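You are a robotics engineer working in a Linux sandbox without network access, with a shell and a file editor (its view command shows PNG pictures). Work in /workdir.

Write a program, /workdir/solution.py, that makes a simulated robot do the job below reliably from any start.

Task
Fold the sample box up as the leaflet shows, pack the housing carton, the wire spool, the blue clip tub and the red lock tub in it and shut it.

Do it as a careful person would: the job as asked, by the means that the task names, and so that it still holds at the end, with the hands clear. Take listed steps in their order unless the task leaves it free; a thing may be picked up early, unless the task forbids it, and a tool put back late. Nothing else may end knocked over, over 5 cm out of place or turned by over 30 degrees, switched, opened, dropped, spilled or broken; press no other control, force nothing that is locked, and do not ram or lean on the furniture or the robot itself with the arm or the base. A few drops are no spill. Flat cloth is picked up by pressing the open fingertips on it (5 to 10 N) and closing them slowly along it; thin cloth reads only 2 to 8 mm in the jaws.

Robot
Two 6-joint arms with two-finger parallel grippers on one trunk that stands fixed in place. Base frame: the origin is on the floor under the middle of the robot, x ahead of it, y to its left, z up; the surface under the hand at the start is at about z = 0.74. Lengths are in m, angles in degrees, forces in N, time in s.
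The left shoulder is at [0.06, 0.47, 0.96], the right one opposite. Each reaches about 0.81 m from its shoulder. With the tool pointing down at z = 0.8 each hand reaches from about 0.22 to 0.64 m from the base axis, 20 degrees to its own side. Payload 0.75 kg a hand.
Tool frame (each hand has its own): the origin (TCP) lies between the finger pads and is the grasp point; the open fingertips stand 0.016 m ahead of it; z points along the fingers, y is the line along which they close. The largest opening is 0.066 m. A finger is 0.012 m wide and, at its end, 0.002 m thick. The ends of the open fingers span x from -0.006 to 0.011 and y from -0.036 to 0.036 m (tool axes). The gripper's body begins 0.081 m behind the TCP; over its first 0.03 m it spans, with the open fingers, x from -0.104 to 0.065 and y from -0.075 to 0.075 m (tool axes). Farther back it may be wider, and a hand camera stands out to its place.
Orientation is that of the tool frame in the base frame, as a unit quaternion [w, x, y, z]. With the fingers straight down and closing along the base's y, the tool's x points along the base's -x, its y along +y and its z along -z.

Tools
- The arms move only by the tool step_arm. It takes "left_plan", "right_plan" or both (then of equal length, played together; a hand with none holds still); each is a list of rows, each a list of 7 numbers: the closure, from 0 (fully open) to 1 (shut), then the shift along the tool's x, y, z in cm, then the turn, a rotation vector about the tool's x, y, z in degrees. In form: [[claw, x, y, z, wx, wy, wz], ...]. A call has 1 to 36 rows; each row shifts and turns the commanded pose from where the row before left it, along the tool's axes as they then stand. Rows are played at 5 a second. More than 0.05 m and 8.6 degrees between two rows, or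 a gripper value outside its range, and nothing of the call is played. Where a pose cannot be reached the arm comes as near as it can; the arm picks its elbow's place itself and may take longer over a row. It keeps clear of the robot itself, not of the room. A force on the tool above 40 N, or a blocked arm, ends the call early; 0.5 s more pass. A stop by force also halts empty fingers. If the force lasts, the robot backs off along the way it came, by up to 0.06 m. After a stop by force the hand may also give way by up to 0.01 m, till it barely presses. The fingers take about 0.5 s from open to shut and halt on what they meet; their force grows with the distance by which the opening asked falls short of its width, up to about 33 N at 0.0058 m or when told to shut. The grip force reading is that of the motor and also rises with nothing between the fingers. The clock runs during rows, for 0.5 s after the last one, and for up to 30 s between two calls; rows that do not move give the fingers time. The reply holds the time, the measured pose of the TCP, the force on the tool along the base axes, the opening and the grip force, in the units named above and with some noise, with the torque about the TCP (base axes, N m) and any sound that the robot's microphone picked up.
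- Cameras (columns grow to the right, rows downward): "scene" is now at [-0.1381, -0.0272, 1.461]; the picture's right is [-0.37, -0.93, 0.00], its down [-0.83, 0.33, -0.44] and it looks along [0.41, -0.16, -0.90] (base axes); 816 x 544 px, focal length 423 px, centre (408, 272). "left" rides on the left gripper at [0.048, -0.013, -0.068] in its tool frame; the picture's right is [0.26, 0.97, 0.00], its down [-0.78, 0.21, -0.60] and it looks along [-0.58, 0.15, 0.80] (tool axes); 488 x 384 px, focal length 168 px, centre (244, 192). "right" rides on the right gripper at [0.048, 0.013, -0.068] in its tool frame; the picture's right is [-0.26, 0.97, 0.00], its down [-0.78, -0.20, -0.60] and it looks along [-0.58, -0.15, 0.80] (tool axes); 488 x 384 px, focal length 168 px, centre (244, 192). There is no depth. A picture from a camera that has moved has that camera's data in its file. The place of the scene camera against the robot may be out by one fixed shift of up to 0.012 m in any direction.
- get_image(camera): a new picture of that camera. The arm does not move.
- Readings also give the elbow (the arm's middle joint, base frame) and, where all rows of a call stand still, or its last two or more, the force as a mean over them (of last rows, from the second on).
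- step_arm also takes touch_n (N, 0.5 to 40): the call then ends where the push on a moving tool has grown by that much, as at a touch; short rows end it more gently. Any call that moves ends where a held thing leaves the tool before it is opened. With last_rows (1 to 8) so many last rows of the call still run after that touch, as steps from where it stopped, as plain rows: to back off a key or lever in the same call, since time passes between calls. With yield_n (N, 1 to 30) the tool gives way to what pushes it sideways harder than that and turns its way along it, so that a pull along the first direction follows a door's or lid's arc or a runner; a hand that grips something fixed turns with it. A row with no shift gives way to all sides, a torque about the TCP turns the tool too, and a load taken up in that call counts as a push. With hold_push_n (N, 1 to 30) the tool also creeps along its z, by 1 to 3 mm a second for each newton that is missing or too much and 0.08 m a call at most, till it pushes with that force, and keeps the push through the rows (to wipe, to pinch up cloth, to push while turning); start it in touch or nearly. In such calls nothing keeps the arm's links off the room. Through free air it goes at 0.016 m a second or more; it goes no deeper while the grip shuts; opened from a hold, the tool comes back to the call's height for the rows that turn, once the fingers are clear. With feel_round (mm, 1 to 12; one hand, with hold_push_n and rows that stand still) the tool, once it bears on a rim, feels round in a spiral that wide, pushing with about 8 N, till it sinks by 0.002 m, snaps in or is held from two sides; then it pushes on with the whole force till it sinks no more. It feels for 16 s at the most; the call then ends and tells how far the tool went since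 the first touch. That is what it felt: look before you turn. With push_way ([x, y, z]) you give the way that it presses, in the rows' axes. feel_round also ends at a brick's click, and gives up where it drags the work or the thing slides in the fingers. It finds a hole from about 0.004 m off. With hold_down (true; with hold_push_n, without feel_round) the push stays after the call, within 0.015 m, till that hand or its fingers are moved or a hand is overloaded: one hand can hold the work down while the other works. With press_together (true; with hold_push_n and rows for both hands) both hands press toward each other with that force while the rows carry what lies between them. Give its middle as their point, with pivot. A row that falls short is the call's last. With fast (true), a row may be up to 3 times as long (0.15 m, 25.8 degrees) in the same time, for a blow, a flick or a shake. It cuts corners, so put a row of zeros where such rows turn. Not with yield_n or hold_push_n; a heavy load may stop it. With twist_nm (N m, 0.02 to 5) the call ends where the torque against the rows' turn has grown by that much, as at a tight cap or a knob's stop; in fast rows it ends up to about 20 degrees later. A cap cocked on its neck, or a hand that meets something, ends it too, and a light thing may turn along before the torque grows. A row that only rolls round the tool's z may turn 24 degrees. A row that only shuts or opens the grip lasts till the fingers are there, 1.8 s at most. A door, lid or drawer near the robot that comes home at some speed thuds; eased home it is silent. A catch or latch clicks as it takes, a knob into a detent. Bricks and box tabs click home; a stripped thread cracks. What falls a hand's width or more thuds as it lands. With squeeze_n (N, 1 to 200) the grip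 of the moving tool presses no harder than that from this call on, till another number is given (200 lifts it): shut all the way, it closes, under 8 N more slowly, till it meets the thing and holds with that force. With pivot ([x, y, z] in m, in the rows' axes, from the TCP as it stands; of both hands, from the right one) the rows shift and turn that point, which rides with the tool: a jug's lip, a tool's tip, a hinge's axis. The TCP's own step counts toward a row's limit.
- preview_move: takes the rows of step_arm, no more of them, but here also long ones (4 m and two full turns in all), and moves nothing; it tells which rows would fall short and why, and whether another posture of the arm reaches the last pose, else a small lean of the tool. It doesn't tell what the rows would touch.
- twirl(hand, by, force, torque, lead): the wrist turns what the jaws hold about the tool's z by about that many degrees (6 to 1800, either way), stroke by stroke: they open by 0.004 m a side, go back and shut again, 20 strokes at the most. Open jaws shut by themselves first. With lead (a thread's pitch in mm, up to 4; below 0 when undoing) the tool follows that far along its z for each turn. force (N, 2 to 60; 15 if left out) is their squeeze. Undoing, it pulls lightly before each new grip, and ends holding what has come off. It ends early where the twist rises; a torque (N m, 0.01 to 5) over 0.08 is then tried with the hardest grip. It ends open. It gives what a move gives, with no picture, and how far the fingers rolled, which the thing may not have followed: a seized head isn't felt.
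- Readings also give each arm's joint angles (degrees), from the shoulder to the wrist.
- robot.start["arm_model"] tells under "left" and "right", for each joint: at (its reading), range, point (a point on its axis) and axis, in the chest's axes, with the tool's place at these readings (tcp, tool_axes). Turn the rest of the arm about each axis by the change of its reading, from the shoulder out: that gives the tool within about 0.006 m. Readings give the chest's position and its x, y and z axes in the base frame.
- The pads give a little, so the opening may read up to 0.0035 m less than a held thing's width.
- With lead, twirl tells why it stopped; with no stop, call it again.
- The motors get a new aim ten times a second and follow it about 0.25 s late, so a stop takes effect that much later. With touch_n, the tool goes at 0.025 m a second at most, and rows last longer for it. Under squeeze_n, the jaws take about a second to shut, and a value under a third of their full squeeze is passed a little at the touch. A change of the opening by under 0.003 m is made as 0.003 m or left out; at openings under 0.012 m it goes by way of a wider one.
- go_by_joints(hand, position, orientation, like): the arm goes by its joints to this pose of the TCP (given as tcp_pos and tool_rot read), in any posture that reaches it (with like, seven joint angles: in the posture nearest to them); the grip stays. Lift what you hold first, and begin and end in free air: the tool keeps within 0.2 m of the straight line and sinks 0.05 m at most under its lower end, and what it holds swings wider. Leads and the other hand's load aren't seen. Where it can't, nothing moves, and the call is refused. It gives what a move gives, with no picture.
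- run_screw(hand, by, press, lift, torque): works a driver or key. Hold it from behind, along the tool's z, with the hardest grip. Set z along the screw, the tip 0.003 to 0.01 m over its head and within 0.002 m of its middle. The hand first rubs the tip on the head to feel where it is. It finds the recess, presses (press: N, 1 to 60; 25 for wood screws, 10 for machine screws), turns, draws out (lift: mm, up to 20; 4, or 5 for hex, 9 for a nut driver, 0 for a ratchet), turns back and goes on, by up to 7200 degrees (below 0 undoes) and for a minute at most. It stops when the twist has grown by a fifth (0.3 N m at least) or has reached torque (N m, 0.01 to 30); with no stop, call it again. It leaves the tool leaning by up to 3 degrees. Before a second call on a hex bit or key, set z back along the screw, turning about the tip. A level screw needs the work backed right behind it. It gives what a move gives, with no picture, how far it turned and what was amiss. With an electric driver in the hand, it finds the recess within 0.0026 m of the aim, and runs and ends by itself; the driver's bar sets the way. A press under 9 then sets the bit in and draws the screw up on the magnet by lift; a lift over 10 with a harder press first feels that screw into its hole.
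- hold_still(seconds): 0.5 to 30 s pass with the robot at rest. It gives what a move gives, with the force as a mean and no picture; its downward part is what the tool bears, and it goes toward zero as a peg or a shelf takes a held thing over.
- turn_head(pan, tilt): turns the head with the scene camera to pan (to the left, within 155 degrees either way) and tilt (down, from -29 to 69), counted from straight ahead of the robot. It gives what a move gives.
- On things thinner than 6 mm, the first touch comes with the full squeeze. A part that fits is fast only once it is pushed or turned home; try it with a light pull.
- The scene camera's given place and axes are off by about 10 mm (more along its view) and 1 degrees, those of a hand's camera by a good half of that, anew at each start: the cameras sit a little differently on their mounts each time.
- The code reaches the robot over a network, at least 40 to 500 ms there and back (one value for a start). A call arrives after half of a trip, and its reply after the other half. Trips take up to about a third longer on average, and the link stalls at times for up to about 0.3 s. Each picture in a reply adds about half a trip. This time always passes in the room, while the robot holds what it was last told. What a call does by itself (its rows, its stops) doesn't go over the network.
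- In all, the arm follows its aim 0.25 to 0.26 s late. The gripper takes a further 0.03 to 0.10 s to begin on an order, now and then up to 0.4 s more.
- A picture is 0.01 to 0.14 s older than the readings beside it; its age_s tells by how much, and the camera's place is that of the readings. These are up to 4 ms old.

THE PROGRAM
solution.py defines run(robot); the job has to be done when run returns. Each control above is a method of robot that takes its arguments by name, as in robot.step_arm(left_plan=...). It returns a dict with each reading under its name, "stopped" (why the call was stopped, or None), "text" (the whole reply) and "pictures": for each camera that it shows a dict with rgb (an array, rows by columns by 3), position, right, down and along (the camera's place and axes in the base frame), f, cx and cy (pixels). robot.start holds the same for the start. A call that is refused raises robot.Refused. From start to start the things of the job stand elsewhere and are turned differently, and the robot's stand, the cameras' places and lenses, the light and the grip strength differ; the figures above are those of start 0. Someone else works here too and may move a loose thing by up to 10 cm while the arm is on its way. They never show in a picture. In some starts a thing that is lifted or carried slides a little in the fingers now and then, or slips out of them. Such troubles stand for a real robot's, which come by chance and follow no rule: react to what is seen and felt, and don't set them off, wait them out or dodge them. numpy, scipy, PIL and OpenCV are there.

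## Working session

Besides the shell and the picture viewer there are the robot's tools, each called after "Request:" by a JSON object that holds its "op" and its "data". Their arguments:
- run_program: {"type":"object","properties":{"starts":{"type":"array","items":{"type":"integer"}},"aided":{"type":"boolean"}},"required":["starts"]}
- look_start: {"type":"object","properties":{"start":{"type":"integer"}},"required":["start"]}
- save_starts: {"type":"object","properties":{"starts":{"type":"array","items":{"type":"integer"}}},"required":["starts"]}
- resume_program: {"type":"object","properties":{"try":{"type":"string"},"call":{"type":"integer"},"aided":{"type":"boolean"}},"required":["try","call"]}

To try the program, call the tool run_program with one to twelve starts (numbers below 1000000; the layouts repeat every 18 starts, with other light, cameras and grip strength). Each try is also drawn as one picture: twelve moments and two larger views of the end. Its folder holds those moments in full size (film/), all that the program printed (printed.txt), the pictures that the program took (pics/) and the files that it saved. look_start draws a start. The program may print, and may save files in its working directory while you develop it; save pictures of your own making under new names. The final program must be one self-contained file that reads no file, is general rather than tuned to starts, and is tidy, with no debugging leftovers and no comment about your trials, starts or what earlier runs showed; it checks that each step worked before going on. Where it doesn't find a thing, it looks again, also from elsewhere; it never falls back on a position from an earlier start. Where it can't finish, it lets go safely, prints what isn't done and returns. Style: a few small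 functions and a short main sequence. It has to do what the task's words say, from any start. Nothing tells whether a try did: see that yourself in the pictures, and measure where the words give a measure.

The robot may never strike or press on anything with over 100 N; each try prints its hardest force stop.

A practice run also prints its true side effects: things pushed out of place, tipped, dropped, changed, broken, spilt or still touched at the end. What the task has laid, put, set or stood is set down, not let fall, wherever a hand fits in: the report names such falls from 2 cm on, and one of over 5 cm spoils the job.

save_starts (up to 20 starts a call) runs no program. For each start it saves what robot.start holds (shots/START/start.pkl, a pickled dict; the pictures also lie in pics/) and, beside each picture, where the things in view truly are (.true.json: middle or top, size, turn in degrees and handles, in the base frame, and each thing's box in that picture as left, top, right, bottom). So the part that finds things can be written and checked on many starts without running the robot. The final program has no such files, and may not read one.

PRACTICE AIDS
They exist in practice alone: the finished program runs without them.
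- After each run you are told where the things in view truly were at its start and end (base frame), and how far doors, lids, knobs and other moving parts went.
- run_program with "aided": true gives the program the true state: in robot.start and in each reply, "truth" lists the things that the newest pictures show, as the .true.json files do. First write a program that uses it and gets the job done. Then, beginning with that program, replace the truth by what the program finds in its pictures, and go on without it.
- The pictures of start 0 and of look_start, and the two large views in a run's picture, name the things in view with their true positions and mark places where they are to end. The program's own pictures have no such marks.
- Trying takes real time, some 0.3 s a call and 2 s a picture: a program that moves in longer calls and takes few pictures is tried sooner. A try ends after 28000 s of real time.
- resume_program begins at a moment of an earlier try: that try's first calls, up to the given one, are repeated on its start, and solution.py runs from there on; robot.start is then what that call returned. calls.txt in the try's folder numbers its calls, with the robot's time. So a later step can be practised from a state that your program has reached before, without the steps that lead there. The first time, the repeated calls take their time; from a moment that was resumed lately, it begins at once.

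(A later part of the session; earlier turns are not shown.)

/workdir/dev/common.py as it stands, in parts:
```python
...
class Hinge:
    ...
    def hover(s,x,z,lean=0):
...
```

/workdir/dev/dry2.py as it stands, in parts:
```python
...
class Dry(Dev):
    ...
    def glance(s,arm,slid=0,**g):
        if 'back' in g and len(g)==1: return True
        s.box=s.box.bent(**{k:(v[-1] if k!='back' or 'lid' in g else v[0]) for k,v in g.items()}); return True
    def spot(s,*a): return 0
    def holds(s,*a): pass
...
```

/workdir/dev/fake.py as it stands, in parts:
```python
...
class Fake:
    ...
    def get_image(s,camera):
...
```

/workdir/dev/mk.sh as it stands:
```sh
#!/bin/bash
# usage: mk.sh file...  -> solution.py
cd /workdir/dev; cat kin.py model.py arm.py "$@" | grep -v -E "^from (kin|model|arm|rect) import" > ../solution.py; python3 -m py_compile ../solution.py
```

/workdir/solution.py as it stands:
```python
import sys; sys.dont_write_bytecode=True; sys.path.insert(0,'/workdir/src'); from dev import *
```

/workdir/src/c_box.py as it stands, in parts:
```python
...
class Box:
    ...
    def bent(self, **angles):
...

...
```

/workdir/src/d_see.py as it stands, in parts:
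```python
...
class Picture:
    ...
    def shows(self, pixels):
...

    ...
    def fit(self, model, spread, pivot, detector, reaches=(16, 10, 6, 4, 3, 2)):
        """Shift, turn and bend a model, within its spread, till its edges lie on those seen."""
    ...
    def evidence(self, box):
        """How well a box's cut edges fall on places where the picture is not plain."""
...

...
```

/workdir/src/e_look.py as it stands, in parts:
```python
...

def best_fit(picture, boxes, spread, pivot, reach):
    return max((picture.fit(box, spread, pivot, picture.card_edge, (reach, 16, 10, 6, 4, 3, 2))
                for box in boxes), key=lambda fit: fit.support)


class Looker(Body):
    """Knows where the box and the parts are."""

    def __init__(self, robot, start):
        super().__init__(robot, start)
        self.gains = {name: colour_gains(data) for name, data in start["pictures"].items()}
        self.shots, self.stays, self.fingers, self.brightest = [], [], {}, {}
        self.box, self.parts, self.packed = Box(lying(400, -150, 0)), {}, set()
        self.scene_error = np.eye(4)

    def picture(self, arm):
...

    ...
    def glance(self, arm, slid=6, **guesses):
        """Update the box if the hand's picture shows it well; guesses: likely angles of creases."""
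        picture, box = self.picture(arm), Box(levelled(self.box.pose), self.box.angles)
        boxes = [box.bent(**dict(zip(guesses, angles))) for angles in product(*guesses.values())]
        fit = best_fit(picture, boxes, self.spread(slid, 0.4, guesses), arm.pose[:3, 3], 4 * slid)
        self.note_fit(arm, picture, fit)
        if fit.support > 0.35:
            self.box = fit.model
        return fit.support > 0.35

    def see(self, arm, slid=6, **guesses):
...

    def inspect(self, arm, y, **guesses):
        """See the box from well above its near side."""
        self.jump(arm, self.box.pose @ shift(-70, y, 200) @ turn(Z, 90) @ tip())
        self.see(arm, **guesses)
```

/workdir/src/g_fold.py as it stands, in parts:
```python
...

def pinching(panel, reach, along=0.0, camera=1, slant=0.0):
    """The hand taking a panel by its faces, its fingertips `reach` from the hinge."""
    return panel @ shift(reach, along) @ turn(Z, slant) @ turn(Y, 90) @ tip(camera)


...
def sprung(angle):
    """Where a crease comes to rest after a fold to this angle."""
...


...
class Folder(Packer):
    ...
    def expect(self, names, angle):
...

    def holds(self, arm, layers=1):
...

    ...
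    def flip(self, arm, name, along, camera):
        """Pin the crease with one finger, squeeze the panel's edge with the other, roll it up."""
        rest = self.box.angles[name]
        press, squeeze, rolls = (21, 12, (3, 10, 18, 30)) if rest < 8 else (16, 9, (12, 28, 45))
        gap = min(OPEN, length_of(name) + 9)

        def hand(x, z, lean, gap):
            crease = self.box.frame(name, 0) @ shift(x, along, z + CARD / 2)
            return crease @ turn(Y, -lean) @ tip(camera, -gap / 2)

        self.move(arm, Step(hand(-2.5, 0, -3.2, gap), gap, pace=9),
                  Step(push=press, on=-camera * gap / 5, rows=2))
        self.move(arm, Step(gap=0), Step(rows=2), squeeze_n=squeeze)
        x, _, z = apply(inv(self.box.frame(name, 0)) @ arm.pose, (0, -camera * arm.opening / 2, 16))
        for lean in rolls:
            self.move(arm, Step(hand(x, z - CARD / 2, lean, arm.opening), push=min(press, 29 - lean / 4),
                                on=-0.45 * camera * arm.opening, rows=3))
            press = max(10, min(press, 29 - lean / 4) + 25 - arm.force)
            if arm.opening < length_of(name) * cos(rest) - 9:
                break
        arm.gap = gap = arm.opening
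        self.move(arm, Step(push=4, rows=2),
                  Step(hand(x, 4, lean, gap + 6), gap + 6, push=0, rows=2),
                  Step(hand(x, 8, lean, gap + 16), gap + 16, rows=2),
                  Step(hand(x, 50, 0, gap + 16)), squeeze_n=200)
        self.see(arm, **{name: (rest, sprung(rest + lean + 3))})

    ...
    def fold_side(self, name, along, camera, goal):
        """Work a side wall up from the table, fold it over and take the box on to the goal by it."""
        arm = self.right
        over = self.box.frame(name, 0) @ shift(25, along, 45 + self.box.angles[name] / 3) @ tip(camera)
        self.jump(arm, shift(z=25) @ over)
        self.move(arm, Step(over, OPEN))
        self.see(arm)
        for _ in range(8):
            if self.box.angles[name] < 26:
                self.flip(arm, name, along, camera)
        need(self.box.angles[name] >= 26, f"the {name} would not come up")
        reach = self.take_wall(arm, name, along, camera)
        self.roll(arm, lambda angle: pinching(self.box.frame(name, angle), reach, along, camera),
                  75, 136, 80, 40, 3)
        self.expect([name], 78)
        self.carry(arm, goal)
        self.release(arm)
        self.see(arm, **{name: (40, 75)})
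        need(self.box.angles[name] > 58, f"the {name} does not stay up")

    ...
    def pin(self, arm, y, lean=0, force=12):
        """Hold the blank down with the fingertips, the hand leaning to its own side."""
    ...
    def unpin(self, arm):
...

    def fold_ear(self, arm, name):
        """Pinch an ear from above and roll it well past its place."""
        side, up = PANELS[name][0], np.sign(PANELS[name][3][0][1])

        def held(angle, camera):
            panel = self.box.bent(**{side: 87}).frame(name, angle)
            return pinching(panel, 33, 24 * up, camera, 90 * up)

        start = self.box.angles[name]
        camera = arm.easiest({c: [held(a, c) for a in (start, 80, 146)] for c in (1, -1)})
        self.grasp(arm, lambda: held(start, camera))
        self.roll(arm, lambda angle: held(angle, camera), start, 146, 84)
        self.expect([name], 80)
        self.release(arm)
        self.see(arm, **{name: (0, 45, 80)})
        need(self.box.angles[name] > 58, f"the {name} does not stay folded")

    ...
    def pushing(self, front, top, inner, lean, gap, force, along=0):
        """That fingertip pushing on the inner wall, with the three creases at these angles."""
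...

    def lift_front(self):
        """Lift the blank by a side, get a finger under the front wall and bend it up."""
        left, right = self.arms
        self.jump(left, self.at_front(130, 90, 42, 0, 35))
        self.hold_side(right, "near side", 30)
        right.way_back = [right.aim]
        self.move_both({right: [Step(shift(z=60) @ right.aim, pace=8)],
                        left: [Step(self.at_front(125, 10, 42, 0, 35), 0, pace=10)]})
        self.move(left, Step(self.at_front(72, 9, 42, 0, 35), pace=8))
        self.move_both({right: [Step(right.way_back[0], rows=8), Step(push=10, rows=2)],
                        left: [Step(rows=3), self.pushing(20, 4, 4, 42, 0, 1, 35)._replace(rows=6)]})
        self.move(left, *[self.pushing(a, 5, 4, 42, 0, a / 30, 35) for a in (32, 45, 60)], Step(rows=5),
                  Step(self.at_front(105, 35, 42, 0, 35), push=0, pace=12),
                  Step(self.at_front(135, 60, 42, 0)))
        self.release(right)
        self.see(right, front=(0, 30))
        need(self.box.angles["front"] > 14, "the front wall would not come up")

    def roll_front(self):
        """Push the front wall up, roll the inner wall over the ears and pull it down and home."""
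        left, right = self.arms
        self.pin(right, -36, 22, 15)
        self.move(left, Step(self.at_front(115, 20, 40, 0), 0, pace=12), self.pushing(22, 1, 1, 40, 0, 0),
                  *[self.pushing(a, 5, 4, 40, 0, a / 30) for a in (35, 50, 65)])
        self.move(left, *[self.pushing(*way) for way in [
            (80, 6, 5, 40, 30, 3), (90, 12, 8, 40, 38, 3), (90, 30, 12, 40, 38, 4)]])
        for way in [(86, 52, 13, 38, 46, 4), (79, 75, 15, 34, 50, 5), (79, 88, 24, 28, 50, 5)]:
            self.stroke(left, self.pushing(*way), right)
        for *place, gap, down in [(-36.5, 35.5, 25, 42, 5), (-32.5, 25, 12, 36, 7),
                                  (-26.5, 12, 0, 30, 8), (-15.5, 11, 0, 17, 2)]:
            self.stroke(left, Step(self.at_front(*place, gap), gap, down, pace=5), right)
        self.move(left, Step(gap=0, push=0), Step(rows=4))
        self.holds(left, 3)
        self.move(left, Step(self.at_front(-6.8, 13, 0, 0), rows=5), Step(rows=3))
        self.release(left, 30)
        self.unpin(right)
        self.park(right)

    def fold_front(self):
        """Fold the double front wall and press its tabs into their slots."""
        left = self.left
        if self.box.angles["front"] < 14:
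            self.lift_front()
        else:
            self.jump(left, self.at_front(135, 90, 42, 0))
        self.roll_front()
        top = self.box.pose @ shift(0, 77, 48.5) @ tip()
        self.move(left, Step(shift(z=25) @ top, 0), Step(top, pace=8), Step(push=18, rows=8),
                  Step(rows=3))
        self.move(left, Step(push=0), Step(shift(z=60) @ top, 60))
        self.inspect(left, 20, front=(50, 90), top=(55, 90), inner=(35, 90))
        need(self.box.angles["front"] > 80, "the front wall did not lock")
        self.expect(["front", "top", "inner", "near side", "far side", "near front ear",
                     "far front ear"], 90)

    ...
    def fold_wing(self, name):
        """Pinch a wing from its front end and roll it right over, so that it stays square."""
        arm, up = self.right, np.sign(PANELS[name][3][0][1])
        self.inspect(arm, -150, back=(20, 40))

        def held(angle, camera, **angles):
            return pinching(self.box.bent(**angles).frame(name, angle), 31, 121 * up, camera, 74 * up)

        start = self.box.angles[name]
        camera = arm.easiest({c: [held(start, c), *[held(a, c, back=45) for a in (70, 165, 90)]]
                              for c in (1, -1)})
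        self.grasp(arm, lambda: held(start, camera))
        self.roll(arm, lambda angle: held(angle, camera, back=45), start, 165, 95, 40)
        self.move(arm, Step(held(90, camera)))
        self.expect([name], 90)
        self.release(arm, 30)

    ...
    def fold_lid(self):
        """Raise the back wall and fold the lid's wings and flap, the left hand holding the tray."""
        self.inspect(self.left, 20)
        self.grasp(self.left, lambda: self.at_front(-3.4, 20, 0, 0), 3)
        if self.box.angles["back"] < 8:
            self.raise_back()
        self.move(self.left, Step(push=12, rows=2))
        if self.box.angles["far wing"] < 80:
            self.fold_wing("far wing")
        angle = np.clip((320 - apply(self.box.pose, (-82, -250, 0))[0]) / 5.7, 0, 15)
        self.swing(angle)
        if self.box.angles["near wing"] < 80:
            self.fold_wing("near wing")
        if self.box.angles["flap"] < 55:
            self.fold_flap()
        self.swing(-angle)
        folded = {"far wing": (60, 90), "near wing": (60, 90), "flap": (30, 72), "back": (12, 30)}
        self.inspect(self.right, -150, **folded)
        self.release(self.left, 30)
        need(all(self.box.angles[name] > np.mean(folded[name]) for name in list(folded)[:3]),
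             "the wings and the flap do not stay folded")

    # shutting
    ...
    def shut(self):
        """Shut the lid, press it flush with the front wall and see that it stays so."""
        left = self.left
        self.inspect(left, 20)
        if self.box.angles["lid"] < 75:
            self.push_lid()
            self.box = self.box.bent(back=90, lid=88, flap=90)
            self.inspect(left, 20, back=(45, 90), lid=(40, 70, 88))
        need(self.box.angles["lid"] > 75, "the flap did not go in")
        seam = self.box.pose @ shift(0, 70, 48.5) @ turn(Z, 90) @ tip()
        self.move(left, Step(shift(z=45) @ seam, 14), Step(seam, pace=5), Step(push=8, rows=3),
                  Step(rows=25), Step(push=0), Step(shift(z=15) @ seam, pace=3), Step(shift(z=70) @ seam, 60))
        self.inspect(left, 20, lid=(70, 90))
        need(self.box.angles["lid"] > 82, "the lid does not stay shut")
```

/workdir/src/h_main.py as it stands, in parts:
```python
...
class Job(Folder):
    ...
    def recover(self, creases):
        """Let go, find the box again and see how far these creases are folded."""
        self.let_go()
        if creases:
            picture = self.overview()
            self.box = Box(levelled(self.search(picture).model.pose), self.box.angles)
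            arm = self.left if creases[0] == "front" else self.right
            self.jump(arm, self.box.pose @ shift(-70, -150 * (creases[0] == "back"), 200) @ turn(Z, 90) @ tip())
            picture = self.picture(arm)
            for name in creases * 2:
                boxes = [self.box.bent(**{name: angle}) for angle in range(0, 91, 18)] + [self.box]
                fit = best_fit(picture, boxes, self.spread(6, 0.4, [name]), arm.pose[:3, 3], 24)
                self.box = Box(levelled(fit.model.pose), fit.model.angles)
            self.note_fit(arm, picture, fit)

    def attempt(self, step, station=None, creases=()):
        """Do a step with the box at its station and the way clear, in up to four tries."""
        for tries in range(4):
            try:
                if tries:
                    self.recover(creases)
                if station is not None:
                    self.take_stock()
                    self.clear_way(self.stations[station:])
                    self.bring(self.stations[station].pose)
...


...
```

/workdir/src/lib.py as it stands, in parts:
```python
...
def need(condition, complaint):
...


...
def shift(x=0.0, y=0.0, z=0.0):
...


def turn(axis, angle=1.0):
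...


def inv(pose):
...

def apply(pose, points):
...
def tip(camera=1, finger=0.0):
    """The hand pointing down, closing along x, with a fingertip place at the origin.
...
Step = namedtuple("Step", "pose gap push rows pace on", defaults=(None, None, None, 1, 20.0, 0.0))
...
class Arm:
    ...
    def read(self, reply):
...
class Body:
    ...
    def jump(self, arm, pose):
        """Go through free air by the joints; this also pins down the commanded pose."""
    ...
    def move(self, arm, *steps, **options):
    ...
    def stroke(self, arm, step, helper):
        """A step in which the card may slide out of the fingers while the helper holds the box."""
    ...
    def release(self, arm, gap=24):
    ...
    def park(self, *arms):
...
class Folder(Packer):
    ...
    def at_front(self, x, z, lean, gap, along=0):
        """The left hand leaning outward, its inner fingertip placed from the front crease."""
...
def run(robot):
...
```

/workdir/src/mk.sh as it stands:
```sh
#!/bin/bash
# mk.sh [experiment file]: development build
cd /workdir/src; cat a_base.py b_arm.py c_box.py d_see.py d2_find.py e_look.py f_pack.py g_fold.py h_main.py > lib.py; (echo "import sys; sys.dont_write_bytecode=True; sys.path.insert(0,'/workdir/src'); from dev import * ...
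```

```bash
cd /workdir; python3 - <<'E'
p='src/e_look.py'; s=open(p).read()
s=s.replace('''def best_fit(picture, boxes, spread, pivot, reach):
    return max((picture.fit(box, spread, pivot, picture.card_edge, (reach, 16, 10, 6, 4, 3, 2))
                for box in boxes), key=lambda fit: fit.support)
''','''def best_fit(picture, boxes, spread, pivot, reach):
    """Fit each box; the first is preferred unless the picture speaks for another."""
    fits = [picture.fit(box, spread, pivot, picture.card_edge, (reach, 16, 10, 6, 4, 3, 2))
            for box in boxes]
    return max(fits, key=lambda fit: picture.evidence(fit.model) + 4 * (fit is fits[0]))


def gauge(picture, box, creases):
    """The box with these creases folded as far as the picture shows."""
    for name in creases * 2:
        boxes = [box] + [box.bent(**{name: angle}) for angle in range(0, 97, 4)]
        box = max(boxes, key=lambda other: picture.evidence(other) + 3 * (other is boxes[0]))
    return box
''')
s=s.replace('''guesses: likely angles of creases."""''','''guesses: other likely angles."""''')
s=s.replace('''        boxes = [box.bent(**dict(zip(guesses, angles))) for angles in product(*guesses.values())]
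''','''        ways = product(*[(box.angles[name], *others) for name, others in guesses.items()])
        boxes = [box.bent(**dict(zip(guesses, angles))) for angles in ways]
''')
s=s.replace('''    def inspect(self, arm, y, **guesses):
        """See the box from well above its near side."""
        self.jump(arm, self.box.pose @ shift(-70, y, 200) @ turn(Z, 90) @ tip())
        self.see(arm, **guesses)
''','''    def hover(self, arm, y):
        self.jump(arm, self.box.pose @ shift(-70, y, 200) @ turn(Z, 90) @ tip())

    def inspect(self, arm, y, **guesses):
        """See the box from well above its near side."""
        self.hover(arm, y)
        self.see(arm, **guesses)
''')
open(p,'w').write(s)
p='src/g_fold.py'; s=open(p).read()
s=s.replace("**{name: (rest, sprung(rest + lean + 3))}","**{name: [sprung(rest + lean + 3)]}")
s=s.replace("**{name: (40, 75)}","**{name: [40]}")
s=s.replace("**{name: (0, 45, 80)}","**{name: [0, 40]}").replace("self.expect([name], 80)","self.expect([name], 83)")
s=s.replace("front=(0, 30)","front=[30]")
s=s.replace('''        self.inspect(left, 20, front=(50, 90), top=(55, 90), inner=(35, 90))
''','''        self.expect(["front", "top", "inner"], 90)
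        self.inspect(left, 20, front=[50], top=[55], inner=[35])
''')
s=s.replace("back=(20, 40))","back=[20, 40])")
s=s.replace('''        folded = {"far wing": (60, 90), "near wing": (60, 90), "flap": (30, 72), "back": (12, 30)}
        self.inspect(self.right, -150, **folded)
        self.release(self.left, 30)
        need(all(self.box.angles[name] > np.mean(folded[name]) for name in list(folded)[:3]),
             "the wings and the flap do not stay folded")
''','''        self.inspect(self.right, -150, back=[30], flap=[30], **dict.fromkeys(WINGS, [55]))
        self.release(self.left, 30)
        need(min(self.box.angles[name] for name in WINGS) > 75 and self.box.angles["flap"] > 50,
             "the wings and the flap do not stay folded")
''')
s=s.replace("back=(45, 90), lid=(40, 70, 88))","back=[45], lid=[40, 70])").replace("lid=(70, 90))","lid=[70])")
s=s.replace('''def pinching(''','''WINGS = ["far wing", "near wing"]


def pinching(''')
open(p,'w').write(s)
p='src/h_main.py'; s=open(p).read()
a=s.index('            self.jump(arm, self.box.pose @ shift(-70, -150'); b=s.index('    def attempt')
s=s[:a]+'''            self.hover(arm, -150 if creases[0] == "back" else 20)
            self.glance(arm)
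            self.box = gauge(self.picture(arm), self.box, creases)
            self.see(arm)

'''+s[b:]
s=s.replace('''arm = self.left if creases[0] == "front" else self.right''','''arm = self.left if "front" in creases[0] else self.right''')
open(p,'w').write(s)
p='dev/dry2.py'; s=open(p).read()
a=s.index("        if 'back' in g and len(g)==1"); b=s.index("    def spot")
s=s[:a]+"""        if sys._getframe(2).f_code.co_name in('flip','lift_front'): s.box=s.box.bent(**{k:v[0] for k,v in g.items()})
        return True
"""+s[b:]
open(p,'w').write(s)
E
bash src/mk.sh; cd dev; python3 dry2.py 17 | cut -c1-150
```

```text
done 11 0
17 646 s lbct0 lws22 lhc12 lbct0 lrlt0 | calibrate@1612:plat=15 flip@31:table=-1 take_wall@1276:plat=15 calibrate@1618:plat=11 grasp@1309:plat=13 roll
```

```bash
cd /workdir; cat > src/rs.sh <<'E'
#!/bin/bash
# rs.sh RUN [until] [tries]: solution.py goes on from a saved state
echo "def run(robot): Dev(robot,resume='$1').go(until=${2:-99},tries=${3:-3})" > /tmp/rs.py; bash /workdir/src/mk.sh /tmp/rs.py
E
cat > dev/lg.sh <<'E'
#!/bin/bash
# lg.sh RUN from to
awk -v a=${2:-0} -v b=${3:-9999} '$1>=a && $1<=b' /workdir/runs/$1*/out.txt | cut -c1-190
E
bash src/rs.sh 049_start17
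```

```text
(no output)
```

Request:
{"op": "resume_program", "data": {"try": "049_start17", "call": 155, "aided": true}}

```text
start 17: the program ran to its end; ended at 581 s after 105 calls; force stops 2, the hardest at 40 N; side effects: sample box is still touched; sample box inner is still touched; picture: runs/055_start17/film.png
truly, at the start (base frame, m): sample box middle [0.405, -0.088, 0.741], turned -167.0 degrees; housing carton middle [0.526, 0.156, 0.751], turned 96.0 degrees; sample box inside top [0.406, -0.09, 0.743], turned -167.0 degrees; wire spool middle [0.642, 0.203, 0.751], turned 96.0 degrees; blue clip tub middle [0.338, 0.178, 0.751], turned 103.0 degrees; red lock tub middle [0.302, 0.339, 0.751], turned -3.0 degrees; sample box right side middle [0.298, -0.113, 0.741], turned to 0.0 degrees (shut 90.0, open 0.0); sample box front wall middle [0.381, 0.014, 0.741], turned to -0.0 degrees (shut 90.0, open 0.0); sample box right front ear middle [0.274, -0.009, 0.741], turned to -0.0 degrees (shut 90.0, open 0.0); sample box wall top middle [0.375, 0.041, 0.741], turned to -0.0 degrees (shut 90.0, open 0.0); sample box inner wall middle [0.369, 0.066, 0.741], turned to 0.0 degrees (shut 90.0, open 0.0); sample box back wall middle [0.43, -0.19, 0.741], turned to -0.0 degrees (shut 90.0, open 0.0); sample box right back ear middle [0.323, -0.215, 0.741], turned to 0.0 degrees (shut 90.0, open 0.0); sample box left side middle [0.513, -0.063, 0.741], turned to 0.0 degrees (shut 90.0, open 0.0); sample box left front ear middle [0.488, 0.042, 0.741], turned to -0.0 degrees (shut 90.0, open 0.0); black lead plug middle [0.467, 0.406, 0.746], turned -90.0 degrees
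truly, at the end (base frame, m): sample box middle [0.333, -0.029, 0.741], turned 177.0 degrees; housing carton middle [0.526, 0.156, 0.751], turned 96.0 degrees; sample box inside top [0.333, -0.03, 0.743], turned 177.0 degrees; wire spool middle [0.642, 0.203, 0.751], turned 96.0 degrees; blue clip tub middle [0.335, 0.262, 0.751], turned 112.0 degrees; red lock tub middle [0.302, 0.339, 0.751], turned -3.0 degrees; sample box inner wall middle [0.339, 0.067, 0.783], turned to 58.9 degrees (shut 90.0, open 0.0); sample box back wall middle [0.328, -0.134, 0.741], turned to 0.1 degrees (shut 90.0, open 0.0); sample box front wall middle [0.339, 0.072, 0.755], turned to 36.0 degrees (shut 90.0, open 0.0); sample box right back ear middle [0.269, -0.106, 0.764], turned to 83.8 degrees (shut 90.0, open 0.0); sample box left back ear middle [0.39, -0.115, 0.766], turned to 79.2 degrees (shut 90.0, open 0.0); sample box right front ear middle [0.281, 0.054, 0.765], turned to 87.5 degrees (shut 90.0, open 0.0); sample box left front ear middle [0.395, 0.044, 0.766], turned to 94.4 degrees (shut 90.0, open 0.0); sample box right side middle [0.247, -0.024, 0.765], turned to 90.9 degrees (shut 90.0, open 0.0); sample box left side middle [0.42, -0.033, 0.765], turned to 88.6 degrees (shut 90.0, open 0.0); sample box lid middle [0.322, -0.233, 0.742], turned to -0.1 degrees (shut 90.0, open 0.0)
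truly, parts that move: sample box right side turns from 90 (shut) to 0 (open) degrees: 0 at the start, 0 to 135.8 on the way, 90.9 at the end; sample box front wall turns from 90 (shut) to 0 (open) degrees: -0 at the start, -3 to 94.6 on the way, 36 at the end; sample box right front ear turns from 90 (shut) to 0 (open) degrees: -0 at the start, -1.8 to 145.5 on the way, 87.5 at the end; sample box wall top turns from 90 (shut) to 0 (open) degrees: -0 at the start, -0.4 to 97.1 on the way, 48.9 at the end; sample box inner wall turns from 90 (shut) to 0 (open) degrees: 0 at the start, 0 to 110.4 on the way, 58.9 at the end; sample box back wall turns from 90 (shut) to 0 (open) degrees: -0 at the start, -1.2 to 0.5 on the way, 0.1 at the end; sample box right back ear turns from 90 (shut) to 0 (open) degrees: 0 at the start, -1.9 to 146.2 on the way, 83.8 at the end; sample box left side turns from 90 (shut) to 0 (open) degrees: 0 at the start, 0 to 131.3 on the way, 88.6 at the end
217 fold and lock the front wall : the front wall did not lock
237 fold and lock the front wall : stopped in row 2 (left hand): the force on the tool passed its limit at 40 N (the readings are from after the stop); the commanded pose is now the measured one
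260 fold and lock the front wall : stopped in row 2 (left hand): the force on the tool passed its limit at 40 N (the readings are from after the stop); the commanded pose is now the measured one
failed 7 enough
```

```bash
cd /workdir; bash dev/lg.sh 055 170 240; cat runs/040_start17/out.txt | cut -c1-170 | head -30
```

```text
170 release r -55,-85,86 e -1,-0,-0 g60/0 F7 ns=80 @=334,-29,-0
171 fit r s0.90 1.5,-4.2,0.9 0.2,0.2,-0.7
173 grasp r 89,-117,81 e -2,-0,-3 g40/0 F4 
174 fit r s0.78 1.0,-6.0,0.2 -0.0,0.1,-0.8
175 grasp r 89,-120,21 e -3,-2,-3 g2/33 F5 fs=87 inner=0 @=331,-28,-1
177 roll r 69,-54,24 e -3,3,-1 g2/33 F11 fbe=145 @=332,-28,-1(2, 0)
178 roll r 54,-87,23 e -4,1,-3 g2/33 F18 fbe=84 @=332,-28,-1
179 release r 62,-92,85 e 0,-3,-1 g60/0 F7 fs=78
180 fit r s0.87 2.2,-5.8,-0.2 -0.0,0.1,-0.3
181 unpin l 3,154,100 e -2,-2,-2 g0/24 F8 
181 ===== 7 fold and lock the front wall 426
184 fit scene s0.91 1.9,-3.4,-0.6 -0.4,0.1,-0.6
187 grasp r -87,-34,83 e 0,-2,-1 g40/0 F7 
188 fit r s0.73 0.9,-4.1,0.4 0.1,-0.0,-0.3
189 grasp r -86,-37,22 e 2,-3,-3 g2/33 F6 ns=87 @=333,-28,-1
190 lift_fro r -81,-38,81 e 1,-2,-3 g2/33 F9 ns=71 @=328,-26,-1(34, 17)
190 lift_fro l -29,200,12 e 0,-0,2 g0/24 F9 
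191 lift_fro l -31,169,4 e 6,13,-5 g0/24 F22 front=4 top=2 @=330,-36,-3(32, 17)
192 lift_fro r -85,-37,21 e 1,-3,-3 g2/33 F18 ns=88 front=25 top=9 inner=8 @=332,-29,-2
192 lift_fro l -34,155,28 e 2,2,-1 g0/25 F14 
193 lift_fro l -3,213,59 e -1,-0,-2 g0/24 F8 nfe=85 front=27 top=1 inner=1
194 release r -90,-34,84 e -2,0,-0 g60/0 F6 ns=81
195 fit r s0.72 1.4,-3.9,0.5 0.1,-0.0,0.1 nfe=79/85
197 pin r 0,-39,83 e -1,1,1 g60/0 F7 
198 fit r s0.76 2.2,-5.2,0.3 0.1,0.1,0.2 nfe=79/85
199 pin r 1,-44,2 e -1,-3,1 g0/26 F20 
200 roll_fro l -1,105,75 e -2,-4,1 g0/24 F8 front=67 top=6 inner=5 @=333,-30,-2
201 roll_fro l -3,71,64 e -4,-2,2 g38/0 F15 fs=76 ns=79 ffe=110 nfe=121 front=95 top=18 inner=12
202 roll_fro l -2,68,57 e -3,-5,4 g47/2 F15 top=31
203 roll_fro l -1,72,47 e -2,-3,4 g51/3 F15 fs=78 ffe=106 nfe=104 front=93 top=49
204 roll_fro l -1,76,37 e -2,0,2 g51/2 F15 fs=88 ns=88 ffe=104 nfe=101 front=86 top=83
205 roll_fro l 3,60,33 e 2,0,6 g41/1 F21 fs=92 ns=90 ffe=106 nfe=99 front=89 top=89
206 roll_fro l 3,60,36 e 2,-2,14 g38/7 F30 top=86 inner=19
207 roll_fro l -1,67,10 e -2,1,-3 g30/0 F14 fs=90 ffe=90 nfe=90 top=97 inner=57
208 roll_fro l -2,70,9 e -3,-0,-3 g18/7 F21 fs=88 ns=88 top=79 inner=88
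209 roll_fro l -2,74,9 e -2,4,-2 g8/21 F6 top=70 inner=110 @=334,-30,-2
210 roll_fro l -2,74,9 e -2,4,-4 g8/22 F20 
211 release l 2,72,74 e 2,2,1 g60/0 F13 
212 unpin r 2,-43,101 e 2,-1,-1 g0/26 F8 fs=80 ns=81 ffe=85 nfe=85 front=51 top=48 inner=62 @=335,-29,-2
214 fold_fro l -2,70,48 e -1,-1,-1 g0/23 F20 fs=90 ns=90 ffe=91 nfe=92 inner=74
215 fold_fro l -8,70,106 e -2,-1,-3 g60/0 F8 fs=80 ns=81 ffe=87 nfe=85 inner=62 @=339,-28,-3
217 fit l s0.85 0.1,-4.6,0.1 0.1,0.0,-0.4 nfe=79/85 top=62/49 inner=48/62
217 TROUBLE the front wall did not lock fold_front<attempt
217 LET GO
218 release l -75,13,261 e -1,1,0 g60/0 F27 
218 let_go l -75,13,261 e -1,1,0 g60/0 F27 
220 fit scene s0.93 3.0,-4.6,-1.2 -0.3,0.1,-0.7 nfe=79/85 top=63/49 inner=49/62
222 fit l s0.86 0.3,-4.1,0.3 0.0,0.1,-0.5 nfe=79/85 top=63/49 inner=49/62
224 fit l s0.86 0.3,-4.1,0.5 0.0,0.0,-0.5 nfe=79/85 top=63/49 inner=49/62
226 fit scene s0.93 2.3,-5.1,-0.1 0.1,0.0,-0.4 nfe=79/85 top=63/49 inner=49/62
229 pin r 2,-42,81 e 0,-1,-0 g60/0 F6 
230 fit r s0.78 1.9,-5.2,0.4 0.1,0.1,-0.3 nfe=79/85 top=64/49 inner=50/62
231 pin r 2,-43,3 e 0,-2,1 g0/26 F23 
232 roll_fro l -0,102,77 e -3,-6,3 g0/23 F8 
233 roll_fro l -4,65,65 e -7,-7,2 g38/0 F16 nfe=92 front=56
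234 roll_fro l -4,63,62 e -6,-8,9 g45/0 F23 fs=88 ns=89 nfe=97 front=53
235 roll_fro l -4,62,61 e -6,-13,18 r -2,-0,-0 g48/0 F30 nfe=95 inner=59
236 roll_fro l -3,64,58 e -6,-11,23 r -2,-0,-1 g48/0 F39 fs=90 nfe=88 front=46 inner=57
237 roll_fro l -4,64,57 e 0,0,0 g48/0 F4 @=340,-28,-3 stopped in row 2 (left hand): the force on the tool passed its limit a
237 TROUBLE stopped in row 2 (left hand): the force on the tool passed its limit at 40 N (the readings are from after the stop); the commanded pose is now the measured one stroke<roll_front<
237 LET GO
238 release l -5,97,105 e -1,3,-4 g59/0 F15 fs=78 ns=80 nfe=85 front=39 inner=61
239 let_go l -4,95,177 e -0,1,-3 g59/0 F7 
240 release r 6,-66,54 e -2,-2,-3 g60/0 F13 fbe=79 @=333,-28,-3
218 resumed at 546.4 546.7
220 housing carton [0.054, 0.038, 0.022] 15 (90, 180)
222 pack l 190,190,3 e -1,1,-2 g36/31 F7 fs=89 ns=89 ffe=90 fbe=84 nfe=90 nbe=85 front=89 top=89 inner=90 back=18 lid=-7 flap=83 fw=75 nw=72 @=330,-32,-2
223 pack l 35,-38,77 e -2,-0,-2 g48/0 F7 
223 wire spool [0.044, 0.044, 0.022] 25 (150, 180)
225 pack l 306,241,7 e 1,0,1 g42/33 F10 
227 pack l 35,22,77 e -2,-2,-2 g54/0 F7 
227 blue clip tub [0.044, 0.044, 0.022] 15 (90, 180)
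229 pack l 105,300,5 e -2,1,-1 g42/34 F7 
231 pack l -36,-39,77 e -1,-1,-2 g54/0 F7 
231 red lock tub [0.044, 0.044, 0.022] 0 (300, 0)
233 pack l -41,366,5 e -1,1,-0 g42/32 F10 
234 pack l -36,24,77 e -1,0,-2 g54/0 F8 
237 shut l 0,69,51 e -1,3,-1 g9/0 F20 @=330,-32,-2(0, 1)
239 shut r 2,-274,3 e 1,-0,1 g0/26 F10 @=330,-32,-2(2, 1)
240 shut r 1,-222,121 e -0,0,0 g0/25 F8 back=46 lid=-3
241 shut r 2,-98,172 e 0,-2,1 g0/26 F11 back=80 lid=8 @=330,-32,-2(2, 2)
242 shut r 2,-54,147 e 1,-1,0 g0/25 F14 back=90 lid=18 @=330,-31,-2(2, 2)
243 shut r 4,-5,132 e 0,0,0 g0/26 F10 lid=42 @=331,-30,-2(10, 7) stopped in row 7 (right hand): the force on the tool passed its limit 
```

```bash
cd /workdir; grep -l "inner=9\|inner=8" runs/0[23]*/out.txt | tr '\n' ' '; for r in 033 034 035 036; do echo == $r; grep -A14 -B3 -m1 "top=[0-9][0-9] " runs/${r}_start17/out.txt | cut -c1-150; done | head -80
```

```text
runs/029_start17/out.txt runs/030_start17/out.txt runs/031_start17/out.txt runs/033_start17/out.txt runs/035_start17/out.txt runs/036_start17/out.txt runs/037_start17/out.txt runs/038_start17/out.txt runs/039_start17/out.txt == 033
154 fit r s0.57 2.3,-5.8,0.2 0.1,0.1,-0.8 ffe=81/83 fbe=81/83 nfe=80/85 nbe=80/84
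155 pin r 2,-43,3 e 0,-1,2 g0/26 F21 
156 fold_fro l 0,104,75 e -4,-4,1 g0/24 F9 front=68 top=5 inner=4 @=327,-33,-2
157 fold_fro l -1,69,64 e -4,-3,1 g38/0 F15 ffe=111 nfe=110 front=94 top=20 inner=12
158 fold_fro l -1,66,56 e -4,-5,3 g47/3 F14 fs=79 ffe=106 nfe=106 top=35
159 fold_fro l 0,72,48 e -3,-4,4 g51/3 F15 ffe=100 nfe=100 front=91 top=49
160 fold_fro l 1,76,35 e -3,1,0 g51/3 F14 fs=89 ns=89 ffe=96 nfe=97 front=84 top=88
161 fold_fro l 2,76,35 e -2,1,5 g46/3 F20 fs=91 ns=92 ffe=94 nfe=95 top=91 inner=22
162 fold_fro l 1,72,40 e -2,-1,12 g35/1 F25 ffe=91 top=89 inner=30
164 fold_fro l 2,70,33 e -0,-3,9 g13/33 F21 ns=90 nfe=90 front=90 top=94 inner=64 @=327,-33,-3
165 fold_fro l 1,70,34 e -0,-4,9 g13/34 F32 top=91 inner=67 @=328,-34,-3
166 release l -2,72,83 e -3,-2,-2 g60/0 F7 fs=82 ns=80 ffe=83 nfe=85 front=50 top=52 inner=35
167 fit l s0.43 -0.5,-5.5,-0.0 -0.0,0.0,-0.0 ffe=81/83 fbe=81/83 nfe=80/85 nbe=80/84 front=90/50 top=90/52 inner=90/35
== 034
160 resumed at 402.0 402.0
161 run l 4,61,31 e 0,1,3 g40/1 F18 fs=91 ns=92 ffe=94 fbe=83 nfe=97 nbe=84 front=87 top=94 inner=15 @=327,-33,-2
162 run l 3,63,21 e -0,1,-3 g32/1 F11 ns=90 ffe=90 nfe=90 top=97 inner=40 stopped in row 3 (left hand): the held thing left the tool; the comman
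== 035
160 resumed at 402.0 402.0
161 run l 4,61,31 e 0,1,3 g40/1 F18 fs=91 ns=92 ffe=96 fbe=83 nfe=97 nbe=84 front=87 top=94 inner=15 @=327,-33,-2
162 run l 3,63,21 e 0,0,0 g32/1 F12 ns=90 top=97 inner=39 stopped in row 3 (left hand): the held thing left the tool; the comman
163 run l 3,63,25 e -0,1,1 g32/2 F6 inner=34 @=327,-32,-2
164 run l 3,65,26 e 0,0,0 g25/4 F11 front=89 inner=44 @=329,-34,-2 stopped in row 2 (left hand): the held thing left the tool; the comman
165 run l 3,65,26 e 2,-1,9 g25/4 F17 
167 run l 3,70,26 e 2,-4,10 g16/29 F13 top=95 inner=64 @=329,-37,-2
169 run l 2,71,26 e -2,-9,11 r -2,-0,1 g16/28 F10 inner=66 @=327,-43,-1
170 release l 3,68,86 e 2,-1,10 g60/0 F7 fs=82 ns=80 front=50 top=56 inner=35 @=329,-33,-2
171 fit l s0.43 1.0,-5.4,-0.3 0.0,0.0,-0.0 ffe=81/96 nfe=80/97 nbe=80/84 front=60/50 top=91/56 inner=92/35
== 036
160 resumed at 402.0 402.0
161 run l 4,60,29 e 1,1,2 g42/1 F17 fs=91 ns=92 ffe=96 fbe=83 nfe=97 nbe=84 front=88 top=94 inner=15 @=327,-33,-2
162 run l 2,64,19 e -1,2,-3 g36/1 F13 ns=90 top=97 inner=40
163 run l 0,66,7 e -3,1,-5 g31/1 F15 inner=58
164 run l -1,73,8 e -2,3,-3 g8/25 F8 fs=88 ns=88 front=90 top=72 inner=109 @=328,-34,-3
166 run l -2,73,9 e -3,3,-5 g8/25 F12 
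167 release l 2,72,71 e 1,1,-2 g60/0 F8 top=75 inner=104
168 fit l s0.26 -5.2,-4.6,-0.2 0.0,0.1,-0.1 fs=80/88 ns=79/88 ffe=81/96 fbe=81/83 nfe=80/97 nbe=80/84 front=93/90 top=90/75 inner=90/104
```

```bash
cd /workdir; grep -h -B2 -A2 "click" runs/0[23]*/out.txt | cut -c1-220 | head -20; cat > /tmp/e.py <<'E'
def run(robot):
    D=Dev(robot,resume='055_start17'); L=D.left
    def p(t):
        D.robot.get_image(camera='left'); A=D.truth.angles; print(t,fm([A[k] for k in('front','top','inner')],1),f'g{L.opening:.1f}/{L.grip:.0f}',fm(apply(inv(D.box.pose)@L.pose,(3.4,0,16)),1),fm(D.reply['left_contact_force']),'click' in D.reply['text'])
    p(0)
    D.move(L,Step(gap=0,push=0),Step(rows=6),squeeze_n=7); p('7')
    D.move(L,Step(rows=6),squeeze_n=10); p('10')
    D.move(L,Step(rows=6),squeeze_n=14); p('14')
    D.move(L,Step(D.at_front(-6.8,9,0,8),push=8,rows=3),Step(rows=3)); p('down')
    D.move(L,Step(rows=6),squeeze_n=6); p('6')
    D.move(L,Step(rows=6),squeeze_n=3); p('3')
    D.move(L,Step(rows=6),squeeze_n=1); p('1')
    D.release(L,30); p('rel')
E
bash src/mk.sh /tmp/e.py
```

```text
168 unpin r 3,-41,100 e 1,-1,-1 g0/25 F8 fs=88 ns=88 ffe=96 fbe=83 nfe=97 nbe=84 front=90 top=75 inner=104 @=327,-34,-3
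170 run l 1,73,49 e -1,-0,0 g0/26 F7 top=78 inner=101
171 run l 1,73,48 e -1,-0,-1 g0/26 F19 top=82 inner=97 heard: click, click
171 
172 run l 1,73,48 e -1,-1,-1 g0/26 F17 top=85 inner=94
```

Request:
{"op": "resume_program", "data": {"try": "055_start17", "call": 208, "aided": true}}

```text
start 17: the program ran to its end; ended at 502 s after 17 calls; force stops 0; side effects: sample box is still touched; picture: runs/056_start17/film.png
truly, at the start (base frame, m): sample box middle [0.405, -0.088, 0.741], turned -167.0 degrees; housing carton middle [0.526, 0.156, 0.751], turned 96.0 degrees; sample box inside top [0.406, -0.09, 0.743], turned -167.0 degrees; wire spool middle [0.642, 0.203, 0.751], turned 96.0 degrees; blue clip tub middle [0.338, 0.178, 0.751], turned 103.0 degrees; red lock tub middle [0.302, 0.339, 0.751], turned -3.0 degrees; sample box right side middle [0.298, -0.113, 0.741], turned to 0.0 degrees (shut 90.0, open 0.0); sample box front wall middle [0.381, 0.014, 0.741], turned to -0.0 degrees (shut 90.0, open 0.0); sample box right front ear middle [0.274, -0.009, 0.741], turned to -0.0 degrees (shut 90.0, open 0.0); sample box wall top middle [0.375, 0.041, 0.741], turned to -0.0 degrees (shut 90.0, open 0.0); sample box inner wall middle [0.369, 0.066, 0.741], turned to 0.0 degrees (shut 90.0, open 0.0); sample box back wall middle [0.43, -0.19, 0.741], turned to -0.0 degrees (shut 90.0, open 0.0); sample box right back ear middle [0.323, -0.215, 0.741], turned to 0.0 degrees (shut 90.0, open 0.0); sample box left side middle [0.513, -0.063, 0.741], turned to 0.0 degrees (shut 90.0, open 0.0); sample box left front ear middle [0.488, 0.042, 0.741], turned to -0.0 degrees (shut 90.0, open 0.0); black lead plug middle [0.467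, 0.406, 0.746], turned -90.0 degrees
truly, at the end (base frame, m): sample box middle [0.334, -0.029, 0.741], turned 178.0 degrees; housing carton middle [0.526, 0.156, 0.751], turned 96.0 degrees; sample box inside top [0.334, -0.031, 0.743], turned 178.0 degrees; wire spool middle [0.642, 0.203, 0.751], turned 96.0 degrees; blue clip tub middle [0.335, 0.262, 0.751], turned 112.0 degrees; red lock tub middle [0.302, 0.339, 0.751], turned -3.0 degrees; sample box wall top middle [0.337, 0.049, 0.79], turned to 73.8 degrees (shut 90.0, open 0.0); sample box back wall middle [0.33, -0.134, 0.742], turned to 0.2 degrees (shut 90.0, open 0.0); sample box inner wall middle [0.337, 0.045, 0.767], turned to 105.0 degrees (shut 90.0, open 0.0); sample box front wall middle [0.337, 0.052, 0.765], turned to 89.7 degrees (shut 90.0, open 0.0); sample box right back ear middle [0.27, -0.108, 0.766], turned to 83.8 degrees (shut 90.0, open 0.0); sample box left back ear middle [0.392, -0.113, 0.766], turned to 83.5 degrees (shut 90.0, open 0.0); sample box right side middle [0.247, -0.026, 0.765], turned to 88.5 degrees (shut 90.0, open 0.0); sample box left side middle [0.421, -0.032, 0.765], turned to 88.5 degrees (shut 90.0, open 0.0); sample box lid middle [0.326, -0.234, 0.742], turned to -0.2 degrees (shut 90.0, open 0.0); sample box right lid wing middle [0.226, -0.234, 0.742], turned to 0.4 degrees (shut 90.0, open 0.0)
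truly, parts that move: sample box right side turns from 90 (shut) to 0 (open) degrees: 0 at the start, 0 to 90.4 on the way, 88.5 at the end; sample box front wall turns from 90 (shut) to 0 (open) degrees: -0 at the start, -3 to 94.6 on the way, 89.7 at the end; sample box right front ear turns from 90 (shut) to 0 (open) degrees: -0 at the start, -0 to 120.9 on the way, 89.6 at the end; sample box wall top turns from 90 (shut) to 0 (open) degrees: -0 at the start, -0.4 to 97.1 on the way, 73.8 at the end; sample box inner wall turns from 90 (shut) to 0 (open) degrees: 0 at the start, 0 to 109.6 on the way, 105 at the end; sample box back wall turns from 90 (shut) to 0 (open) degrees: -0 at the start, -1.2 to 0.4 on the way, 0.2 at the end; sample box right back ear turns from 90 (shut) to 0 (open) degrees: 0 at the start, -1.2 to 146.2 on the way, 83.8 at the end; sample box left side turns from 90 (shut) to 0 (open) degrees: 0 at the start, 0 to 91.8 on the way, 88.5 at the end
0 88.7,79.2,88.3 g17.8/7 -3.2,74.3,8.2 10,-18,-5 False
7 88.7,78.6,89.2 g17.8/7 -3.1,74.6,8.7 -2,-1,-9 False
10 88.8,77.5,91.0 g17.1/8 -2.7,75.1,8.8 0,-3,-8 False
14 89.2,71.8,101.1 g14.3/12 -2.4,76.4,8.9 -0,-1,-8 False
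down 90.0,70.5,109.6 g8.8/12 -1.8,78.8,8.3 5,-11,0 False
6 89.9,71.1,109.1 g8.8/7 -1.8,79.0,8.2 9,-15,0 False
3 89.8,73.7,106.5 g9.1/4 -1.8,79.0,7.9 9,-15,0 False
1 89.8,73.7,106.5 g9.1/4 -2.0,79.2,8.0 1,-3,1 False
rel 89.7,73.7,105.1 g59.5/0 1.3,79.4,70.3 -2,3,-7 False
```

```bash
cd /workdir; python3 - <<'E'
p='src/g_fold.py'; s=open(p).read()
a=s.index("    def roll_front"); b=s.index("    def fold_front")
s=s[:a]+'''    def roll_front(self):
        """Push the front wall up and roll the inner wall over the ears."""
        left, right = self.arms
        if self.box.angles["top"] + self.box.angles["inner"] > 40:
            return self.move(left, Step(self.at_front(60, 66, 40, 60), 60),
                             Step(self.at_front(-42, 66, 40, 60), pace=8),
                             Step(self.at_front(-39, 52, 33, 50), 50, 2, pace=5))
        self.move(left, Step(self.at_front(115, 20, 40, 0), 0, pace=12), self.pushing(22, 1, 1, 40, 0, 0),
                  *[self.pushing(a, 5, 4, 40, 0, a / 30) for a in (35, 50, 65)])
        self.move(left, *[self.pushing(*way) for way in [
            (80, 6, 5, 40, 30, 3), (90, 12, 8, 40, 38, 3), (90, 30, 12, 40, 38, 4)]])
        for way in [(86, 52, 13, 38, 46, 4), (79, 75, 15, 34, 50, 5), (79, 88, 24, 28, 50, 5),
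                    (74, 58, 10, 34, 52, 0), (77, 80, 18, 30, 50, 3)]:
            self.stroke(left, self.pushing(*way), right)

    def tuck_front(self):
        """Pull the inner wall down, pinch it to the front wall and ease its tabs into their slots."""
        left, right = self.arms
        for *place, gap, down in [(-36.5, 35.5, 25, 42, 5), (-32.5, 25, 12, 36, 7),
                                  (-26.5, 13, 0, 30, 7), (-15.5, 12, 0, 17, 2)]:
            self.stroke(left, Step(self.at_front(*place, gap), gap, down, pace=5), right)
        self.move(left, Step(gap=0, push=0), Step(rows=4), squeeze_n=25)
        self.holds(left, 3)
        self.move(left, Step(self.at_front(-7.5, 9, 0, 8), push=8, rows=4), squeeze_n=10)
        for squeeze in 6, 4, 2.5, 1:
            self.move(left, Step(rows=4), squeeze_n=squeeze)
        self.move(left, Step(gap=24, push=0, rows=6), squeeze_n=200)
        self.release(left, 30)

'''+s[b:]
s=s.replace('''        left = self.left
        if self.box.angles["front"] < 14:
            self.lift_front()
        else:
            self.jump(left, self.at_front(135, 90, 42, 0))
        self.roll_front()
''','''        left, right = self.arms
        if self.box.angles["front"] < 14:
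            self.lift_front()
        if self.box.angles["front"] < 80:
            self.jump(left, self.at_front(135, 80, 42, 0))
            self.pin(right, -36, 22, 15)
            self.roll_front()
            self.tuck_front()
            self.unpin(right)
            self.park(right)
        else:
            self.hover(left, 20)
''')
open(p,'w').write(s)
E
bash src/rs.sh 055_start17 8
```

```text
(no output)
```

Request:
{"op": "resume_program", "data": {"try": "055_start17", "call": 181, "aided": true}}

```text
start 17: the program ran to its end; ended at 532 s after 53 calls; force stops 0; side effects: none; picture: runs/057_start17/film.png
truly, at the start (base frame, m): sample box middle [0.405, -0.088, 0.741], turned -167.0 degrees; housing carton middle [0.526, 0.156, 0.751], turned 96.0 degrees; sample box inside top [0.406, -0.09, 0.743], turned -167.0 degrees; wire spool middle [0.642, 0.203, 0.751], turned 96.0 degrees; blue clip tub middle [0.338, 0.178, 0.751], turned 103.0 degrees; red lock tub middle [0.302, 0.339, 0.751], turned -3.0 degrees; sample box right side middle [0.298, -0.113, 0.741], turned to 0.0 degrees (shut 90.0, open 0.0); sample box front wall middle [0.381, 0.014, 0.741], turned to -0.0 degrees (shut 90.0, open 0.0); sample box right front ear middle [0.274, -0.009, 0.741], turned to -0.0 degrees (shut 90.0, open 0.0); sample box wall top middle [0.375, 0.041, 0.741], turned to -0.0 degrees (shut 90.0, open 0.0); sample box inner wall middle [0.369, 0.066, 0.741], turned to 0.0 degrees (shut 90.0, open 0.0); sample box back wall middle [0.43, -0.19, 0.741], turned to -0.0 degrees (shut 90.0, open 0.0); sample box right back ear middle [0.323, -0.215, 0.741], turned to 0.0 degrees (shut 90.0, open 0.0); sample box left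 side middle [0.513, -0.063, 0.741], turned to 0.0 degrees (shut 90.0, open 0.0); sample box left front ear middle [0.488, 0.042, 0.741], turned to -0.0 degrees (shut 90.0, open 0.0); black lead plug middle [0.467, 0.406, 0.746], turned -90.0 degrees
truly, at the end (base frame, m): sample box middle [0.335, -0.028, 0.742], turned 177.0 degrees; housing carton middle [0.526, 0.156, 0.751], turned 96.0 degrees; sample box inside top [0.334, -0.029, 0.743], turned 177.0 degrees; wire spool middle [0.642, 0.203, 0.751], turned 96.0 degrees; blue clip tub middle [0.335, 0.262, 0.751], turned 112.0 degrees; red lock tub middle [0.302, 0.339, 0.751], turned -3.0 degrees; black test lead middle [0.348, 0.429, 0.743]; sample box lid flap middle [0.318, -0.328, 0.742], turned to 0.1 degrees (shut 90.0, open 0.0); red test lead middle [0.348, 0.527, 0.743]; orange t-shirt middle [0.411, -0.549, 0.77], its own corners (two of the hem, then the upper outer ends) [[0.357, -0.567, 0.741], [0.369, -0.504, 0.741], [0.398, -0.453, 0.741], [0.457, -0.571, 0.745]], the middle of its top edge [0.4, -0.496, 0.771], 21% lying open; sample box right lid wing middle [0.223, -0.23, 0.742], turned to 0.4 degrees (shut 90.0, open 0.0); sample box lid middle [0.323, -0.233, 0.741], turned to 0.0 degrees (shut 90.0, open 0.0); black lead plug middle [0.467, 0.406, 0.746], turned -90.0 degrees; black lead plug middle [0.467, 0.452, 0.746], turned -90.0 degrees; red lead plug middle [0.467, 0.504, 0.746], turned -90.0 degrees; sample box left lid wing middle [0.423, -0.241, 0.742], turned to 0.1 degrees (shut 90.0, open 0.0)
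truly, parts that move: sample box right side turns from 90 (shut) to 0 (open) degrees: 0 at the start, 0 to 90.7 on the way, 80.5 at the end; sample box front wall turns from 90 (shut) to 0 (open) degrees: -0 at the start, -3 to 94.2 on the way, 47.4 at the end; sample box right front ear turns from 90 (shut) to 0 (open) degrees: -0 at the start, -0 to 117.3 on the way, 85.1 at the end; sample box wall top turns from 90 (shut) to 0 (open) degrees: -0 at the start, -0.4 to 96.6 on the way, 53.5 at the end; sample box inner wall turns from 90 (shut) to 0 (open) degrees: 0 at the start, 0 to 95.7 on the way, 52.8 at the end; sample box back wall turns from 90 (shut) to 0 (open) degrees: -0 at the start, -1.1 to 0.3 on the way, -0 at the end; sample box right back ear turns from 90 (shut) to 0 (open) degrees: 0 at the start, -1.2 to 146.2 on the way, 83.8 at the end; sample box left side turns from 90 (shut) to 0 (open) degrees: 0 at the start, 0 to 91.8 on the way, 77.7 at the end
214 fold and lock the front wall : the left hand lost the card
done 8 532
```

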